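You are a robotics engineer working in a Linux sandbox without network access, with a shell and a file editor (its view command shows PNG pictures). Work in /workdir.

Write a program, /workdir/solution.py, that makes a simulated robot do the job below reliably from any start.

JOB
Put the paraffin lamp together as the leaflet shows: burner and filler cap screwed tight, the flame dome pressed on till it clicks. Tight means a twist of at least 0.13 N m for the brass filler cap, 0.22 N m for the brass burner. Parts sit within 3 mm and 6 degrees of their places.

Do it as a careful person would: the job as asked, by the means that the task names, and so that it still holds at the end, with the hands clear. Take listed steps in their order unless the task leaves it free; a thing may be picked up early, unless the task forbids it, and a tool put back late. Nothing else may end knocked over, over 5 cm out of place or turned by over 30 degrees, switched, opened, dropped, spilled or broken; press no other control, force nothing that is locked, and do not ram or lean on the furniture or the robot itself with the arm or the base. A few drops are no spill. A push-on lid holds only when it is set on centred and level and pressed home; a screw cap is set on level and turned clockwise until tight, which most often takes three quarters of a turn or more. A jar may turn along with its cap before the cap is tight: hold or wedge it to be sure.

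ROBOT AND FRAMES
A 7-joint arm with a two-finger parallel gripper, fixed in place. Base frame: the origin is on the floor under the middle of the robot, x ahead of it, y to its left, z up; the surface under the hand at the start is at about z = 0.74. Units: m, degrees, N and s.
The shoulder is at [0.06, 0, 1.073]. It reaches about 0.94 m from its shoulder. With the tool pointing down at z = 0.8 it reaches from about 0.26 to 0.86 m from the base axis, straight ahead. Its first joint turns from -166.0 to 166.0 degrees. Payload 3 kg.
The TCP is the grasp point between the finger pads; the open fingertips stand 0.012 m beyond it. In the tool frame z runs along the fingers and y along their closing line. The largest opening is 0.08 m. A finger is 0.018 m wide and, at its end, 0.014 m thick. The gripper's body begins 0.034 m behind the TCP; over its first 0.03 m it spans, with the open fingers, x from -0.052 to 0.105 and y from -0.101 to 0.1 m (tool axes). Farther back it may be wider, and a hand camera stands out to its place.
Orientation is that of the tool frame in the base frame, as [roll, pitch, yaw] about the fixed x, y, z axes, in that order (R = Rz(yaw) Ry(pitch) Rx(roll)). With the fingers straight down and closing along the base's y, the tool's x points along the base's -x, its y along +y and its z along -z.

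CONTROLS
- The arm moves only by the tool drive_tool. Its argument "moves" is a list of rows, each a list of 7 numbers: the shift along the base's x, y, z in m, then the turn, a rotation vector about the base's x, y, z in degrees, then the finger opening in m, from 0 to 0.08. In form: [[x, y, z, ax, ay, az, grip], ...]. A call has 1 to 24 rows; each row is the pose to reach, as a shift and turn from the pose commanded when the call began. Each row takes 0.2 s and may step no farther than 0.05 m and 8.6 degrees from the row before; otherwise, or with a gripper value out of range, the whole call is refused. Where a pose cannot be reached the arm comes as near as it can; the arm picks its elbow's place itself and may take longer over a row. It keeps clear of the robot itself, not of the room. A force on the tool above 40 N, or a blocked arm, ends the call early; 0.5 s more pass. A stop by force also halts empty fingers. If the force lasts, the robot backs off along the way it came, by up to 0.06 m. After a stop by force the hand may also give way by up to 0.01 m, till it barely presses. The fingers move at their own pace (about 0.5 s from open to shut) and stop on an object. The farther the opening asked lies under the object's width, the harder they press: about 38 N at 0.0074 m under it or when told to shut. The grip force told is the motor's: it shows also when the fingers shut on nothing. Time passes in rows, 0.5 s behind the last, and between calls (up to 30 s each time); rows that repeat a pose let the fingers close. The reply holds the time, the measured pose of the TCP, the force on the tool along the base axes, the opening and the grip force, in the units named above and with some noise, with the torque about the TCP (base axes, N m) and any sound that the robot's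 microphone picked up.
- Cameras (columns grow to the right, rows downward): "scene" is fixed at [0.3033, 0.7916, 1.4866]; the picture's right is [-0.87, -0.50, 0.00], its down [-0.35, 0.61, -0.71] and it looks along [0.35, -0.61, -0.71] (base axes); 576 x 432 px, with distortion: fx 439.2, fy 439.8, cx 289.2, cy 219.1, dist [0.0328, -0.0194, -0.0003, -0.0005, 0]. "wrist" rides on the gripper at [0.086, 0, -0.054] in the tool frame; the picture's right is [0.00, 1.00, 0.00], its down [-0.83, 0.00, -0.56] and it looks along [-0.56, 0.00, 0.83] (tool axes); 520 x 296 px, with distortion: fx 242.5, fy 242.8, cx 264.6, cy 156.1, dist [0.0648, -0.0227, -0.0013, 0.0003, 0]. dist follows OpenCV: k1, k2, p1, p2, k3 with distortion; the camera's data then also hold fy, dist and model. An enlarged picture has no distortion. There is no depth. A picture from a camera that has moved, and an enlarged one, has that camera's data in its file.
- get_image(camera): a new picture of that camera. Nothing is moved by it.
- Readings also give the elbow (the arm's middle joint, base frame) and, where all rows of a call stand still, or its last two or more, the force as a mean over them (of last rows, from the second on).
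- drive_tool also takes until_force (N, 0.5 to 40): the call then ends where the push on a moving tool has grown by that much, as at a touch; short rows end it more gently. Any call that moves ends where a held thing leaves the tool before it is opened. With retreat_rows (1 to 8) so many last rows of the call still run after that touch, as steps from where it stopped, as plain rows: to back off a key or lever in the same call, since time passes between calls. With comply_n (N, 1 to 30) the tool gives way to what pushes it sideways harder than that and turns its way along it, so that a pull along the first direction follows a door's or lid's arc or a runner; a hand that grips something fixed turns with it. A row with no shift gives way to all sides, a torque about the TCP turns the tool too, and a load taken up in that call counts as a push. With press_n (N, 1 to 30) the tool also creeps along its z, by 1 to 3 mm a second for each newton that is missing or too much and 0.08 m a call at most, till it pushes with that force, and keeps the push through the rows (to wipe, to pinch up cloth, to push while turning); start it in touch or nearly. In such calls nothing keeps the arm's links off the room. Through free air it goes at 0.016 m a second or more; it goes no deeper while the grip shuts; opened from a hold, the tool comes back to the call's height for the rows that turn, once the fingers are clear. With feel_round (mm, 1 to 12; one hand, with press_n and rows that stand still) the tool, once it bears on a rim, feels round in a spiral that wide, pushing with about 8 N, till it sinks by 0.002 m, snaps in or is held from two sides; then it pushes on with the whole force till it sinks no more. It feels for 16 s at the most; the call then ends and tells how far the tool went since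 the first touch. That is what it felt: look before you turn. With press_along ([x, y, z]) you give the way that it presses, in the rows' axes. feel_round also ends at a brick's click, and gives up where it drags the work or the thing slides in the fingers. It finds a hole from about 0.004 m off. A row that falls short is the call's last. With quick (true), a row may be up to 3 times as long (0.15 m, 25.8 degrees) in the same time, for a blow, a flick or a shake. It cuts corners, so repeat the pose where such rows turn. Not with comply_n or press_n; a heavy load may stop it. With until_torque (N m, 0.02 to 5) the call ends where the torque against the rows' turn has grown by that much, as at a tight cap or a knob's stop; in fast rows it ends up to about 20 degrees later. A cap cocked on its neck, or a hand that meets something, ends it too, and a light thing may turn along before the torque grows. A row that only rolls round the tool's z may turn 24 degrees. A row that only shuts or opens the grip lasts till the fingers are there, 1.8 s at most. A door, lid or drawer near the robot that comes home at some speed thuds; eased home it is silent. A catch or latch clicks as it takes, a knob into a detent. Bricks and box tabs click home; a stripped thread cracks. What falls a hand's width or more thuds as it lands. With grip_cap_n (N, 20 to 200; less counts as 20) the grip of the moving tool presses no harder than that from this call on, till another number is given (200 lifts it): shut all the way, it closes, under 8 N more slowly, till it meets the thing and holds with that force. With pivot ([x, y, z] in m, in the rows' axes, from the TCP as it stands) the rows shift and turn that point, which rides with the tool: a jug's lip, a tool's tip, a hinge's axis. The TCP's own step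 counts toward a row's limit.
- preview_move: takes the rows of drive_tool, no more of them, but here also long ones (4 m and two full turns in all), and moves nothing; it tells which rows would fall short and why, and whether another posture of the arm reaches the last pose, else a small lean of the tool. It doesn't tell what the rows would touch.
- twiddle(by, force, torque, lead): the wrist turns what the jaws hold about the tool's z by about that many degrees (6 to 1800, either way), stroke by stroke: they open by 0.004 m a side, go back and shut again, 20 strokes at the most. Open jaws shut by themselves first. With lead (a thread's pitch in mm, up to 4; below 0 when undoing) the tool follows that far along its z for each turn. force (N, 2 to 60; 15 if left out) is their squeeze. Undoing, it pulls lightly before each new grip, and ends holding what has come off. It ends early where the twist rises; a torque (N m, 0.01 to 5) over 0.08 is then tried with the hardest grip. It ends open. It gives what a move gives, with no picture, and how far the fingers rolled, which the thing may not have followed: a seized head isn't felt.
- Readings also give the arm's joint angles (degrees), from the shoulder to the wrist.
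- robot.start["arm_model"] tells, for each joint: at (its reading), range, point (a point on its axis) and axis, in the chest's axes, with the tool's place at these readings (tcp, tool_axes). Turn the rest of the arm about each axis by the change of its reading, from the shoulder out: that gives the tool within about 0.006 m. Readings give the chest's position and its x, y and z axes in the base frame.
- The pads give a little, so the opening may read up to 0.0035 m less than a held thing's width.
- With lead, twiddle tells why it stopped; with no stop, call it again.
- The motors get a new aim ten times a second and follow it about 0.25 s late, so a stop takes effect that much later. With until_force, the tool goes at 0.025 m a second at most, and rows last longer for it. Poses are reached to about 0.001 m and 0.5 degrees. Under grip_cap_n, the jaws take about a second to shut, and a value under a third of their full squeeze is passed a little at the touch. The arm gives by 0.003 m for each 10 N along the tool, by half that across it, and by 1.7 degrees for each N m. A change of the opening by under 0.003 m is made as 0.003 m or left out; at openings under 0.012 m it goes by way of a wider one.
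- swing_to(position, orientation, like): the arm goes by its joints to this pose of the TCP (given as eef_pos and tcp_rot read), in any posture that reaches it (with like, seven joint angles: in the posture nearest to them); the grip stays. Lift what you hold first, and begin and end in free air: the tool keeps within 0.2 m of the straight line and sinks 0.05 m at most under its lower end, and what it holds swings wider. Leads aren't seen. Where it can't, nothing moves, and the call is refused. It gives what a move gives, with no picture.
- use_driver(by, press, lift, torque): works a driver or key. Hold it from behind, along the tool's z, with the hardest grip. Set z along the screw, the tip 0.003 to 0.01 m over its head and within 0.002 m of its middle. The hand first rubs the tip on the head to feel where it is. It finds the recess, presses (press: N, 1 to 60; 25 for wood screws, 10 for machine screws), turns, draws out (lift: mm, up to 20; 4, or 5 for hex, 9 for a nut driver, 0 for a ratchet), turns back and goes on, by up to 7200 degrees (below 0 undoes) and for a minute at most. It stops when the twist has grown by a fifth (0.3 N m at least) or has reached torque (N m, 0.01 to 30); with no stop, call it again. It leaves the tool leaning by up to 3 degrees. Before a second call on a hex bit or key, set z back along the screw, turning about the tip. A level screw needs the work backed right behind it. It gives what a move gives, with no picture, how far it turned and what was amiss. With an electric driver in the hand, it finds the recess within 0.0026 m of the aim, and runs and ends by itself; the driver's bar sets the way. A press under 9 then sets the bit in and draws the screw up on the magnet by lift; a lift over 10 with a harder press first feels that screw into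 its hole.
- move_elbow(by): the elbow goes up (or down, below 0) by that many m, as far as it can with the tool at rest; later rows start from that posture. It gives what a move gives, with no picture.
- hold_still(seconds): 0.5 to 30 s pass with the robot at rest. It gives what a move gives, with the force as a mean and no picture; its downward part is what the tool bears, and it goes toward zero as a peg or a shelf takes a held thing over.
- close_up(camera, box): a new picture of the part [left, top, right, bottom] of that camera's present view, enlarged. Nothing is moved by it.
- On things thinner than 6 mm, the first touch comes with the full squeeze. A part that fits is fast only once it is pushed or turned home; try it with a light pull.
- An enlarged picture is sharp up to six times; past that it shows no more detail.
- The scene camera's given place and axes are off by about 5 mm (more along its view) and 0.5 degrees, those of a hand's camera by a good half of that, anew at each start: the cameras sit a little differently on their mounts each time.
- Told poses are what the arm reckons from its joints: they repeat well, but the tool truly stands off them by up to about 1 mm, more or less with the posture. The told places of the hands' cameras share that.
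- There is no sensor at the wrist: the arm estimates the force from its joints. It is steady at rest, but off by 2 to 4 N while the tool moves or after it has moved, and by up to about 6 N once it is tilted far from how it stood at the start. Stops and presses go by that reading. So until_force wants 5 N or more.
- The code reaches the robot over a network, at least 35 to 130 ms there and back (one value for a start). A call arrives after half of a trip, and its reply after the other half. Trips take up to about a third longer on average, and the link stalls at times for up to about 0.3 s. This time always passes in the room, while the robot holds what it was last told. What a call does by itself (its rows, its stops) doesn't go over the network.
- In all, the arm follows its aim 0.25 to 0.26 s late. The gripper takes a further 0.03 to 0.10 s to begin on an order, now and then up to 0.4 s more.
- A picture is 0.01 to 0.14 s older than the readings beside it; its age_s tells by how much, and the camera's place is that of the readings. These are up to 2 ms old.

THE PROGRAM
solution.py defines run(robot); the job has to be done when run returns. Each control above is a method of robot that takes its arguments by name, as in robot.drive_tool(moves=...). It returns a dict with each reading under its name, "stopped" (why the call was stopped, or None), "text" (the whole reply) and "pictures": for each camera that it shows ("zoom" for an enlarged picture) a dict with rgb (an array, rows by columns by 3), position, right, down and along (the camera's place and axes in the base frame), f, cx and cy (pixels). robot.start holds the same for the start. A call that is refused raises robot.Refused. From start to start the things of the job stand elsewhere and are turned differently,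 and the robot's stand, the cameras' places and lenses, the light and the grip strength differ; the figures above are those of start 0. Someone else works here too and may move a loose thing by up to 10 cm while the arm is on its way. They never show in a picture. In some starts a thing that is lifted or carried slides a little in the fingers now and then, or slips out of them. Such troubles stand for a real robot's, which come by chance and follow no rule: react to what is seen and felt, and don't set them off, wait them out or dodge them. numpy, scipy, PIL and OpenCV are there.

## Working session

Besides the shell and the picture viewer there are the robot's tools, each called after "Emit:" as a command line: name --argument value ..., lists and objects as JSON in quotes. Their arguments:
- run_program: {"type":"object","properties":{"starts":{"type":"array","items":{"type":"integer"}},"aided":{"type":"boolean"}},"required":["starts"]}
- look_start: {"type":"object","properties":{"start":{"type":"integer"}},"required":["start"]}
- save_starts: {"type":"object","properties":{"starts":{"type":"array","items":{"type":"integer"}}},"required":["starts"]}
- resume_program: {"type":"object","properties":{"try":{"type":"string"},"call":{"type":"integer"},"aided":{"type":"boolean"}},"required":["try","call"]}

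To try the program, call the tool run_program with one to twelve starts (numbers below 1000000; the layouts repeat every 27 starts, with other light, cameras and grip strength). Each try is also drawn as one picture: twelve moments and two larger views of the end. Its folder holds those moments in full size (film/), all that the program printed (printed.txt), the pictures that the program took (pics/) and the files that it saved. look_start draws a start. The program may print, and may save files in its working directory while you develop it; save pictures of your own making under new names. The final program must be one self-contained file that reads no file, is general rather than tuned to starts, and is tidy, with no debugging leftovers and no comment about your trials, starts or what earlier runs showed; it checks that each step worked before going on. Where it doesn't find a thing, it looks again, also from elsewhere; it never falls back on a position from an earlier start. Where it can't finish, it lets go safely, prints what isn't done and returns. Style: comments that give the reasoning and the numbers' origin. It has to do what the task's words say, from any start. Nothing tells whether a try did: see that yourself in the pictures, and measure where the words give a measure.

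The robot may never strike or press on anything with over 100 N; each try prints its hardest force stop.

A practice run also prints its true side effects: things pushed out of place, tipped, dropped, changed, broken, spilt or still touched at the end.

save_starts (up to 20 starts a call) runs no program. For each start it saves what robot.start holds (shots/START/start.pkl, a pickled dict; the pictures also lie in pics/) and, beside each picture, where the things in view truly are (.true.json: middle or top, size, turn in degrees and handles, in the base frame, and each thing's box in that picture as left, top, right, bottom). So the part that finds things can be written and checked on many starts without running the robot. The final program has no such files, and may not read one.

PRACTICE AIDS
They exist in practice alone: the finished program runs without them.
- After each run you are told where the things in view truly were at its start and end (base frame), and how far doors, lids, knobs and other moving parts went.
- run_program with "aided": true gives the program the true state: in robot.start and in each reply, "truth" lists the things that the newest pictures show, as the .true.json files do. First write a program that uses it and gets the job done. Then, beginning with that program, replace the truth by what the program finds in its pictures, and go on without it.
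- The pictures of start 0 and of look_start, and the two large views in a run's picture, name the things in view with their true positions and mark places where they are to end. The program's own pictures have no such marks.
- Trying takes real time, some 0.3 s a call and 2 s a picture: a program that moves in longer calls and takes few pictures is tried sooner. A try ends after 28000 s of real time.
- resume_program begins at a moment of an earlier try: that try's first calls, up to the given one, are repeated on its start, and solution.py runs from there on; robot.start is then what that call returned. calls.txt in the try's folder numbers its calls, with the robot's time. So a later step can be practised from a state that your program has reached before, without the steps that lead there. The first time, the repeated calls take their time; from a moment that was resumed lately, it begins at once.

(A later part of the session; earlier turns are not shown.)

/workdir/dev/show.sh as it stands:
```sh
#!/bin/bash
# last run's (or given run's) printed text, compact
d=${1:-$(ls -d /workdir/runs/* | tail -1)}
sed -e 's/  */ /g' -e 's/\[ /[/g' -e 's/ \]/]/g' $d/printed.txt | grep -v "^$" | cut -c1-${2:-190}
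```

```bash
cd /workdir && sed -n 260,483p src/f_job.py; cat dev/hooks.py; cat dev/ed.py; ls runs/023_start1 runs/023_start1/ov | head -40
```

```text
        tilt = np.degrees(np.arccos(np.clip(R[:, 2] @ arm.in_hand.axis, -1, 1)))
        stance = self.planner.choose(stances, tilt / 10 + fall / 0.008, arm.opening + 7 * MM, 0.04)
        if stance is None:
            raise Trouble(f"there is no room to set the {part.name} down")
        dbg('set down', part.name, mm(stance))
        self.travel(raised(stance, 0.04))
        arm.feel(raised(stance, 6 * MM), 4 * MM, 8) and arm.feel(raised(stance, -MM))
        part.fell = part.fell or part.pose.tilt > 4
        self.let_go(0.06)

    def free_hand(self):
        """After a trouble: sets down what is still held and lifts the open hand clear."""
        arm, part = self.arm, self.arm.held
        if part:
            try:
                self.check_held()
            except Trouble:
                part.fell = True
                if arm.opening < arm.grip + 2 * MM:  # nothing keeps the fingers apart
                    return self.let_go(0.06)
            lamp = max(other.skin[:, 2].max() for other in self.kit.placed() if other.on_lamp)
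            if np.linalg.norm((part.middle - self.kit.tank.middle)[:2]) < 0.08:
                arm.go(raised(arm.aim, max(0, lamp + 0.02 - part.skin[:, 2].min())), 0.006)
            return self.set_down()
        self.let_go(0.06 if arm.stance[2] < TABLE + 0.3 else 0)

    # Fitting

    def place(self, part):
        """Lowers the held part onto its seat and lets go."""
        arm, kit = self.arm, self.kit
        base, depth = kit.base[part], part.entry - part.seat
        # The wick tube would meet the palm before the cork washer is down; it falls the last bit.
        end = 4 * MM if part is kit.cork else part.proud - MM
        stances = self.upright(kit.seat_of(part) + UP * end, self.planner.yaws(base.pose.p))
        mid_wrist = np.abs(stances[:, 3] - arm.linkage.polar(base.pose.p)[0] - 45)
        stance = self.planner.choose(stances, mid_wrist / 300, arm.opening + 7 * MM, depth + 0.025)
        if stance is None:
            raise Trouble(f"the hand has no room to put the {part.name} on")
        over = lambda height: self.upright(kit.seat_of(part) + UP * height, stance[3:4])[0]
        self.travel(over(depth + 0.025))
        self.check_held()
        self.measure(base, 4 * MM)
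        # Each fit is looked at once more just before it is entered.
        for height in (depth + 4 * MM, 16 * MM)[:1 + (depth > 0.035)]:
            for _ in range(3):
                if not arm.feel(over(height), 5 * MM, 8):
                    raise Trouble(f"the {part.name} met something on its way down")
                arm.trim()
                if not self.check_held():
                    break
        dbg('over', mm(arm.stance - arm.aim), tru(part), tru(base))
        short = lambda: arm.stance[2] - over(part.proud)[2] > 2 * MM
        if not arm.feel(over(end), 1.5 * MM) and short():
            dbg('short', mm(arm.stance - over(0)), arm.reply['force'], tru(part))
            arm.feel_round(8)
            if short():
                raise Trouble(f"the {part.name} did not go down")
        dbg('down', mm(arm.stance - over(0)), arm.reply['force'], tru(part))
        part.pose = Pose(kit.seat_of(part) + UP * part.proud)
        self.let_go(max(part.entry - part.seat, part.shape.height) - part.low + 0.02)

    def hover(self, part, opening):
        """Brings the fingers over a part on its neck; gives the stance at its top once it is home."""
        over = self.kit.seat_of(part) + UP * (part.shape.height + TIP + 0.02)
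        yaws = self.planner.yaws(over)
        stances = np.c_[np.tile(over, (len(yaws), 1)), yaws, np.zeros((len(yaws), 2))]
        # If it is askew, one finger is to meet its high side.
        stance = self.planner.choose(stances, 10 * abs(attitude(stances)[..., 0] @ part.pose.axis), opening)
        if stance is None:
            raise Trouble(f"the hand has no room to press the {part.name}")
        self.arm.fingers(opening)
        self.travel(stance)
        return raised(stance, -0.02)

    def push_down(self, part):
        """A washer that hangs on its neck goes down under the fingertips, one on each side."""
        home = self.hover(part, 2 * part.shape.start[:, 0].min() + 2.5 * MM)
        self.arm.feel(raised(home, MM), 1.5 * MM, 10)
        dbg('pushed', mm(self.arm.stance - home), self.arm.reply['force'], tru(part))
        part.pose = Pose(self.kit.seat_of(part))
        self.let_go(0.055)

    def height_left(self, part):
        """How far a part on its neck still stands over its seat."""
        view = self.eyes.zoom(part.skin, 5 * MM)
        pose, share = fit(part.shape, part.pose, Pose(part.middle), [view],
                          [0.15 * MM, 0.15 * MM, 3 * MM, 0, 0, 0], [0, 0, 3 * MM, 0, 0, 0])
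        dbg('left %.2f' % ((pose.p[2] - self.kit.seat_of(part)[2]) * 1000), mm(pose.p - part.pose.p)[:2], 'share %.2f' % share, tru(part), tru(self.kit.tank))
        if share < 0.4:
            raise Trouble(f"the {part.name} is no longer seen on its neck")
        part.pose = Pose(np.r_[part.pose.p[:2], pose.p[2]])
        return pose.p[2] - self.kit.seat_of(part)[2]

    def screw(self, part):
        """Runs the part down its thread, which takes three turns, and tightens it."""
        arm, kit = self.arm, self.kit
        part.pose = Pose(part.pose.p)
        pitch, opening = part.proud / 3, part.width + 8 * MM
        high, low = self.planner.sweep(kit.seat_of(part) + UP * (part.low + TIP), opening + 6 * MM, part)
        dbg('sweep', high, low)
        low += 10  # room for the twiddle
        above = lambda: np.r_[part.pose.p + UP * (part.shape.height + TIP), high, 0, 0]
        self.travel(raised(above(), 0.03))
        self.measure(part, 2 * MM, steady=True)
        arm.grip = opening
        arm.go(raised(above(), 6 * MM), 0.01)
        if not arm.feel(raised(above(), part.low - part.shape.height), 3 * MM, 8):
            raise Trouble(f"the fingers met something beside the {part.name}")
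        left = self.height_left(part)
        # A light grip slips at the end of the thread before it can drag the tank along.
        for _ in range(3 + int(2000 / (high - low))):
            self.stroke(part, min(high, low + max(left, 0) / pitch * 360 + 90), low, 4 * MM, 5)
            left = self.height_left(part)
            if left < 0.3 * MM:
                break
        checkpoint(self, 'down ' + part.name)
        # The twists tried lie over those of the task, and under the 0.3 N m at which the tank
        # turns along. Short strokes with the hardest grip make up what is missing; they press
        # the tank down to hold it.
        for _ in range(5):
            reply = arm.take_over(self.robot.twiddle(
                by=7, force=30, torque=0.17 if part is kit.cap else 0.255, lead=pitch / MM))
            arm.grip, tight = arm.opening, "rose" in reply["text"]
            if tight:
                break
            self.stroke(part, min(high, low + 60), low, 0.01, 14)
        left = self.height_left(part)
        self.let_go(0.055)
        if left > (1.5 * MM if tight else 0.5 * MM):
            raise Trouble(f"the {part.name} did not come tight")

    def stroke(self, part, start, end, squeeze, force):
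        """Grips the part at one yaw, turns it clockwise to the other while pressing, and opens."""
        arm = self.arm
        around = lambda yaw: np.r_[part.pose.p + UP * (part.low + TIP), yaw, 0, 0]
        arm.go(around(arm.aim[3]), 0.01)
        arm.send(arm.rolls(start))
        arm.fingers(part.width - squeeze)
        reply = arm.press(force, [arm.aim] * 3 + list(arm.rolls(end)))
        dbg('stroke %.0f' % (start - end), mm(arm.stance - around(end)), reply['force'], reply['gripper_force'], tru(part), tru(self.kit.tank))
        arm.fingers(part.width + 8 * MM)

    def click(self, part):
        """Presses the dome home with the shut fingers. A push fit takes 25 N at the most."""
        arm = self.arm
        clicked = lambda: any("snap" in sound or "click" in sound for sound in arm.heard)
        home = self.hover(part, 0)
        for force in (28, 35):
            if not clicked():
                arm.go(raised(home, 5 * MM), 0.01)
                # The arm gives by 0.3 mm for each newton, so the rows lead on well under the top.
                arm.send([raised(home, z) for z in np.linspace(4, -14, 19) * MM], until_force=force)
                dbg('pressed', mm(arm.stance - home), arm.reply['force'])
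        self.let_go(0.04)
        self.locate(part)
        if not self.kit.sits(part, part.pose) or self.kit.off_seat(part, part.pose)[1] > MM and not clicked():
            raise Trouble(f"the {part.name} did not click")

    def fit_part(self, part):
        """One round for a part: looks where it is and does what comes next. Tells if it is done."""
        kit = self.kit
        self.locate(part)
        beside, over = kit.off_seat(part, part.pose)
        if part in (kit.red, kit.cork) and beside < 4 * MM and over < 0.016 and not kit.sits(part, part.pose):
            self.push_down(part)
            self.locate(part)
        if not kit.sits(part, part.pose):
            upright = part.pose.tilt < 4
            self.pick(part)
            self.arm.heard.clear()
            self.place(part) if upright else self.set_down()
            return False
        if part in (kit.cap, kit.burner):
            self.screw(part)
        if part is kit.dome:
            self.click(part)
        part.pose, part.on_lamp = Pose(np.r_[part.pose.p[:2], kit.seat_of(part)[2]]), True
        return True

    def persist(self, step, *args):
        """Repeats a step until it is done; after a trouble, frees the hand and looks anew."""
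        lost = False
        for _ in range(12):
            try:
                if lost:
                    self.free_hand()
                    self.survey()
                    lost = False
                if step(*args) is not False:
                    return
            except (Trouble, self.robot.Refused) as trouble:
                print(f"Looking again: {trouble}.")
                lost = True
        raise Trouble("it went wrong too often")

    def assemble(self):
        kit = self.kit
        if not restore(self):
            views = self.survey()
            self.persist(self.calibrate)
            for view in views:  # the same pictures tell more now that the camera's place is known
                view.camera = view.tool * self.eyes.mount
            for part in kit.order + [kit.block, kit.board]:
                self.finder.find(part, views, 0.2)
        for part in kit.order:
            if part.on_lamp: continue  # dev
            checkpoint(self, part.name)
            self.persist(self.fit_part, part)


def run(robot):
    job = Job(robot)
    try:
        job.assemble()
        print("The lamp is put together.")
    except (Trouble, robot.Refused) as trouble:
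        left = ", ".join(part.name for part in job.kit.order if not part.on_lamp)
        print(f"Stopped: {trouble}. Not done: {left}.")
    try:
        job.free_hand()
        job.rise(job.bearing)
    except (Trouble, robot.Refused) as trouble:
        print(f"The hand could not be parked: {trouble}.")

# ======== development hooks (not part of the program) ========
import pickle, os, sys, time
np.set_printoptions(suppress=True, precision=1, linewidth=200)
_fit = fit
_N = [0]
def _overlay(shape, pose, views, others, text):
    for v in views:
        im = np.ascontiguousarray(v.rgb.copy())
        pts, _ = v.outline(shape, pose, others)
        for u in v.project(pts):
            cv2.circle(im, (int(round(u[0])), int(round(u[1]))), 0, (0, 255, 255), -1)
        cv2.putText(im, text, (4, 14), 0, 0.45, (255, 255, 0), 1)
        os.makedirs('ov', exist_ok=True)
        _N[0] += 1
        cv2.imwrite('ov/%03d.jpg' % _N[0], im[..., ::-1], [1, 88])
def fit(shape, pose, about, views, sigma, search=(0,) * 6, others=()):
    out = _fit(shape, pose, about, views, sigma, search, others)
    f = sys._getframe(1); name = f.f_code.co_name
    if name in ('measure', 'height_left') or name == 'judge' and len(views) == 2 or name == 'fit_held' and not f.f_locals['shift'] > 4e-3 and f.f_locals['shift']:
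        _overlay(shape, out[0], views, others, '%d %s %.2f' % (_N[0] + 1, name, out[1]))
    return out
class Rec:
    def __init__(s, robot):
        s.r = robot; s.start = robot.start; s.Refused = robot.Refused; s.log = [('start', {}, robot.start)]; s.T = {}; s.spent = {}
    def __getattr__(s, name):
        def call(**kw):
            t0 = time.time()
            r = getattr(s.r, name)(**kw)
            key = name + ''.join('/' + k for k in kw if k in ('until_force', 'press_n')); e = s.spent.setdefault(key, [0, 0]); e[0] += 1; e[1] += time.time() - t0
            s.log.append((name, kw, r))
            extra = [l for l in r['text'].split('\n') if l.split(':')[0] not in KNOWN and 'times; it has' not in l and l != 'taken' and 'changed by as much as was asked' not in l and not (name == 'move_elbow' and 'out of reach' in l)]
            if extra or name in ('twiddle',):
                print('      #%d %s t=%s p=%s F=%s o=%s g=%s | %s' % (len(s.log) - 1, name, r.get('time'), r.get('eef_pos'), r.get('force'), r.get('opening'), r.get('gripper_force'), ' / '.join(extra).replace('; the commanded pose now lies on the row\'s line, as far along as the tool got', '')))
            held = JOB and JOB.arm.held and TN.get(JOB.arm.held.name, JOB.arm.held.name)
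            for t in r.get('truth', []):
                old = s.T.get(t['name'])
                if old and old[1] and t['name'] != held and (np.linalg.norm(np.subtract(old[0]['centre'], t['centre'])) > 0.006 or abs(old[0]['tilt'] - t['tilt']) > 8):
                    print('      #%d MOVED %s %s t%s -> %s t%s, tcp %s t=%s' % (len(s.log) - 1, t['name'], old[0]['centre'], old[0]['tilt'], t['centre'], t['tilt'], r.get('eef_pos'), r.get('time')))
                s.T[t['name']] = t, t['name'] != held
            return r
        return call
KNOWN = {'stops so far', 'time', 'eef_pos', 'tcp_rot', 'force', 'moment', 'opening', 'gripper_force', 'joint angles', 'elbow', "joints allow a turn about the tool's z of", 'chest position', 'chest axes', 'mean force'}
TN = {'tank': 'paraffin lamp tank', 'red washer': 'small red washer', 'filler cap': 'brass filler cap', 'burner': 'brass burner', 'flame dome': 'steel flame dome', 'shade': 'lamp shade'}
def tru(part):
    t = REC.T.get(TN.get(part.name, part.name))
    if not t: return ''
    t = t[0]
    return 'T%s y%.0f t%.0f z%.0f' % (str([round(c * 1000) for c in t['centre'][:2]]).replace(' ', ''), t['yaw'], t['tilt'], t['foot_top_z'][0] * 1000)
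def mm(s):
    return np.asarray(s) * np.array([1000, 1000, 1000, 1, 1, 1])[:len(s)]
def dbg(*a):
    print('#%d/%d' % (CALL0 + len(REC.log) - 1, _N[0]), *a, flush=True)
KEEP = {'on_lamp', 'fell', 'missed'}
def checkpoint(job, name):
    P = lambda q: None if q is None else (q.p, q.R)
    st = dict(start=REC.start, mount=P(job.eyes.mount), aim=job.arm.aim, grip=job.arm.grip,
              parts=[(P(p.pose), {k: v for k, v in p.__dict__.items() if k in KEEP}) for p in job.kit.all], call=CALL0 + len(REC.log) - 1)
    pickle.dump(st, open('ck_%s.pkl' % name.replace(' ', '_'), 'wb'))
    print('== %s  call %d  t=%s' % (name, st['call'], job.arm.reply['time']))
CK, CALL0, JOB = None, 0, None
def restore(job):
    global JOB
    JOB = job
    if CK is None:
        return False
    P = lambda q: None if q is None else Pose(*q)
    job.eyes.mount = P(CK['mount'])
    for p, (pose, d) in zip(job.kit.all, CK['parts']):
        p.pose = P(pose); p.__dict__.update(d)
    job.arm.take_over(REC.drive_tool(moves=[[0, 0, 0, 0, 0, 0, CK['grip']]]))
    job.arm.aim, job.arm.grip = job.arm.aim if CK['aim'] is None else CK['aim'], CK['grip']
    return True
EVENTS = []
_take, _pano = Eyes.take, Eyes.panorama
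def _tk(self, *a, **k):
    v = _take(self, *a, **k); v.tag = len(REC.log) - 1; TAKEN.append(v.tag); return v
def _pn(self):
    v = _pano(self); v.tag = TAKEN[-9:]; return v
TAKEN = []
Eyes.take, Eyes.panorama = _tk, _pn
def _event(cls, name):
    f = getattr(cls, name)
    def g(self, *a, **k):
        P = lambda q: None if q is None else (q.p.copy(), q.R)
        enc = lambda x: x.name if isinstance(x, Part) else ('views', [v.tag for v in x]) if isinstance(x, list) and x and isinstance(x[0], View) else x
        j = JOB
        e = dict(kind=name, args=[enc(x) for x in a], kw=k, mount=P(j.eyes.mount), held=j.arm.held and j.arm.held.name, in_hand=P(j.arm.in_hand), seen=P(j.seen),
                 parts=[(P(p.pose), dict(on_lamp=p.on_lamp, fell=p.fell, missed=list(p.missed))) for p in j.kit.all], aim=j.arm.aim, grip=j.arm.grip)
        EVENTS.append(e)
        try:
            return f(self, *a, **k)
        finally:
            e.update(last=TAKEN[-1], truth={n: t[0] for n, t in REC.T.items()}, after=[P(p.pose) for p in j.kit.all])
    setattr(cls, name, g)
for _c, _n in ((Finder, 'study'), (Finder, 'find'), (Job, 'measure'), (Job, 'check_held'), (Job, 'height_left')):
    _event(_c, _n)
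_run = run
def run(robot):
    global REC, CK, CALL0
    REC = Rec(robot)
    if robot.start['time'] > 0:
        CK = pickle.load(open(open('/workdir/dev/resume.txt').read().strip(), 'rb'))
        REC.start, CALL0 = CK['start'], CK['call']
    t0 = time.time(); c0 = time.process_time()
    try:
        _run(REC)
    except Exception:
        import traceback; print(traceback.format_exc())
    finally:
        print('real %.0f s, cpu %.0f s' % (time.time() - t0, time.process_time() - c0), {k: (v[0], round(v[1])) for k, v in REC.spent.items()})
        for n, kw, r in REC.log[1:]:
            for p in r.get('pictures', {}).values():
                p['rgb'] = None
        pickle.dump(REC.log, open('rec.pkl', 'wb'))
        pickle.dump((REC.start, EVENTS), open('events.pkl', 'wb'))
        print('\n' * 3000)
def sub(f,old,new):
    s=open(f).read(); assert s.count(old)==1,(f,old,s.count(old))
    open(f,'w').write(s.replace(old,new))
def between(f,a,b,new):
    s=open(f).read(); assert s.count(a)==1,(a,s.count(a)); i=s.index(a); j=s.index(b,i); open(f,'w').write(s[:i]+new+s[j:])
A,B,C,D,E,F=['/workdir/src/'+n for n in ('a_shapes.py','b_arm.py','c_vision.py','d_find.py','e_plan.py','f_job.py')]
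H='/workdir/dev/hooks.py'
runs/023_start1:
calls.txt
ck_red_washer.pkl
events.pkl
film
film.png
ov
pics
printed.txt
rec.pkl
solution.py

runs/023_start1/ov:
001.jpg
002.jpg
003.jpg
004.jpg
005.jpg
006.jpg
007.jpg
008.jpg
009.jpg
010.jpg
011.jpg
012.jpg
013.jpg
014.jpg
015.jpg
016.jpg
017.jpg
018.jpg
019.jpg
020.jpg
021.jpg
022.jpg
023.jpg
024.jpg
025.jpg
026.jpg
027.jpg
```

```bash
cd /workdir && cat dev/mont.py; python3 - <<'E'
import cv2,numpy as np
ims=[cv2.imread('runs/023_start1/ov/%03d.jpg'%i) for i in (5,6,11,12)]
print([i.shape for i in ims])
h=max(i.shape[0] for i in ims); w=max(i.shape[1] for i in ims)
ims=[cv2.copyMakeBorder(i,0,h-i.shape[0],0,w-i.shape[1],0) for i in ims]
cv2.imwrite('/tmp/m.png',np.vstack([np.hstack(ims[:2]),np.hstack(ims[2:])]))
E
for s in 2 3 4; do echo "=========== $s"; dev/show.sh runs/023_start$s 200 | grep -E "Looking|MOVED|SLID|Stopped|==|real|twiddle|short|pushed|together|calibr"; done
```

```text
import sys, numpy as np
from PIL import Image, ImageDraw
def mont(files, cols, out, scale=1.0, labels=None):
    ims=[Image.open(f).convert('RGB') if isinstance(f,str) else Image.fromarray(f) for f in files]
    ims=[i.resize((int(i.width*scale),int(i.height*scale)),Image.LANCZOS) for i in ims]
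    w=max(i.width for i in ims);h=max(i.height for i in ims)
    rows=(len(ims)+cols-1)//cols
    M=Image.new('RGB',(w*cols,h*rows))
    for k,i in enumerate(ims):
        M.paste(i,((k%cols)*w,(k//cols)*h))
        lab = labels[k] if labels else (files[k] if isinstance(files[k],str) else str(k))
        ImageDraw.Draw(M).text(((k%cols)*w+3,(k//cols)*h+3),str(lab)[-40:],fill=(255,255,0))
    M.save(out)
if __name__=='__main__':
    mont(sys.argv[4:],int(sys.argv[2]),sys.argv[1],float(sys.argv[3]))
[(295, 520, 3), (295, 520, 3), (295, 520, 3), (295, 520, 3)]
=========== 2
#69/0 calibrated 0.93 [-2.6 -0.3 2.7] [1.2 -2.1 3.9] [684.5 65.7 739.8] [684.5 65.7 819.9] [722. 28.3 820.] T[684,67] y-45 t0 z740
== red washer call 69 t=72.1
== filler cap call 103 t=123.4
== down filler cap call 177 t=228.1
 #178 twiddle t=239.9 p=[0.7229, 0.0279, 0.8363] F=[0.5, -0.1, 0.5] o=0.0403 g=0.0 | fingers rolled: 0.0 / strokes: 2 / stopped: the twist at the wrist rose to the torque asked for
== wick tube call 183 t=244.5
== cork washer call 223 t=289.9
== burner call 264 t=334.8
== down burner call 348 t=441.1
 #349 twiddle t=445.7 p=[0.6848, 0.0644, 0.8569] F=[0.1, -0.1, 0.2] o=0.043 g=0.1 | fingers rolled: 7.0 / strokes: 1
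 #356 twiddle t=458.5 p=[0.6854, 0.0639, 0.8566] F=[0.3, -0.3, 0.2] o=0.0437 g=0.1 | fingers rolled: 7.0 / strokes: 1
 #363 twiddle t=471.5 p=[0.6857, 0.064, 0.8565] F=[0.7, 0.3, 0.5] o=0.0426 g=0.0 | fingers rolled: 7.0 / strokes: 1
 #370 twiddle t=484.3 p=[0.6853, 0.0639, 0.8565] F=[-0.8, 1.0, 1.3] o=0.0428 g=0.1 | fingers rolled: 7.0 / strokes: 1
 #377 twiddle t=497.4 p=[0.6855, 0.0625, 0.8567] F=[0.4, -0.7, 0.1] o=0.0428 g=0.1 | fingers rolled: 7.0 / strokes: 1
== shade ring call 388 t=510.6
#407/100 SLID
== chimney holder call 425 t=554.3
 #432 MOVED chimney holder [0.54, 0.358, 0.748] t0 -> [0.51, 0.438, 0.748] t0, tcp [0.5416, 0.3571, 0.8074] t=567.0
Looking again: the chimney holder is not where it was.
== flame dome call 511 t=632.4
== glass chimney call 563 t=697.8
== shade call 602 t=741.8
The lamp is put together.
real 922 s, cpu 103 s {'drive_tool': (231, 357), 'close_up': (346, 130), 'drive_tool/until_force': (49, 113), 'move_elbow': (2, 3), 'drive_tool/press_n': (13, 109), 'twiddle': (6, 58)}
=========== 3
#73/0 calibrated 0.95 [-0.4 -1.5 -4.5] [3. -1.9 1.] [571.6 171. 739.8] [571.5 171. 820.] [584.3 222.4 820.] T[572,171] y76 t0 z740
== red washer call 73 t=70.7
== filler cap call 113 t=122.9
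== down filler cap call 189 t=222.8
 #190 twiddle t=234.2 p=[0.5839, 0.2233, 0.8377] F=[-0.4, -1.6, 0.3] o=0.038 g=0.0 | fingers rolled: 0.0 / strokes: 2 / stopped: the twist at the wrist rose to the torque asked for
== wick tube call 195 t=238.6
== cork washer call 235 t=282.1
== burner call 276 t=324.8
== down burner call 359 t=428.9
 #360 twiddle t=433.8 p=[0.5715, 0.1712, 0.8566] F=[0.4, -1.8, 1.1] o=0.0426 g=0.1 | fingers rolled: 7.0 / strokes: 1
 #367 twiddle t=453.2 p=[0.5715, 0.1712, 0.8564] F=[0.1, -0.7, 0.6] o=0.042 g=0.0 | fingers rolled: 0.0 / strokes: 2 / stopped: the twist at the wrist rose to the torque asked for
== shade ring call 372 t=457.6
#397/101 SLID
== chimney holder call 413 t=500.0
Looking again: the arm was stopped on its way (stopped in row 7: the held thing left the tool; the commanded pose is now the measured one).
== flame dome call 512 t=613.3
== glass chimney call 563 t=675.6
== shade call 604 t=728.0
Looking again: the shade could not be lifted (stopped in row 5: the held thing left the tool; the commanded pose is now the measured one).
Looking again: there is no clear way for the arm.
The lamp is put together.
real 969 s, cpu 163 s {'drive_tool': (245, 361), 'close_up': (454, 160), 'move_elbow': (4, 3), 'drive_tool/until_force': (57, 118), 'drive_tool/press_n': (9, 79), 'twiddle': (3, 38)}
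=========== 4
#73/0 calibrated 0.86 [2.3 -1.5 1.] [1.8 0.5 2.2] [796.6 83.3 739.3] [796.5 83.1 819.4] [848.6 93.3 819.5] T[796,82] y11 t0 z740
== red washer call 73 t=70.0
== filler cap call 112 t=116.9
#143/26 short [-0. 0.5 7.9 0. -0. -0.1] [0.7, -0.4, 1.9] T[849,92] y-73 t0 z832
Looking again: the filler cap is no longer seen on its neck.
== down filler cap call 261 t=279.6
 #262 twiddle t=291.3 p=[0.8502, 0.0938, 0.8373] F=[1.4, 0.1, 0.7] o=0.0379 g=0.1 | fingers rolled: 0.0 / strokes: 2 / stopped: the twist at the wrist rose to the torque asked for
== wick tube call 267 t=295.5
== cork washer call 307 t=338.2
== burner call 350 t=382.3
== down burner call 430 t=488.8
 #431 twiddle t=493.6 p=[0.7979, 0.0856, 0.8569] F=[0.6, 0.1, 1.4] o=0.0437 g=0.0 | fingers rolled: 7.0 / strokes: 1
 #438 twiddle t=513.0 p=[0.7979, 0.0851, 0.8569] F=[1.2, 0.3, 1.0] o=0.0427 g=0.2 | fingers rolled: 7.0 / strokes: 2
 #445 twiddle t=525.7 p=[0.7992, 0.0853, 0.8569] F=[0.6, -0.8, 0.4] o=0.0427 g=0.0 | fingers rolled: 7.0 / strokes: 1
 #452 twiddle t=545.6 p=[0.7976, 0.0845, 0.8569] F=[0.4, -0.5, 1.2] o=0.0427 g=0.1 | fingers rolled: 7.0 / strokes: 2
 #459 twiddle t=565.7 p=[0.7983, 0.0843, 0.8569] F=[0.4, -0.1, 1.2] o=0.0422 g=0.1 | fingers rolled: 0.0 / strokes: 2 / stopped: the twist at the wrist rose to the torque asked for
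== shade ring call 464 t=570.1
== chimney holder call 506 t=612.3
== flame dome call 545 t=653.4
== glass chimney call 595 t=711.4
== shade call 629 t=753.5
The lamp is put together.
real 947 s, cpu 100 s {'drive_tool': (238, 361), 'close_up': (366, 131), 'move_elbow': (1, 1), 'drive_tool/until_force': (50, 113), 'drive_tool/press_n': (15, 120), 'twiddle': (6, 74)}
```

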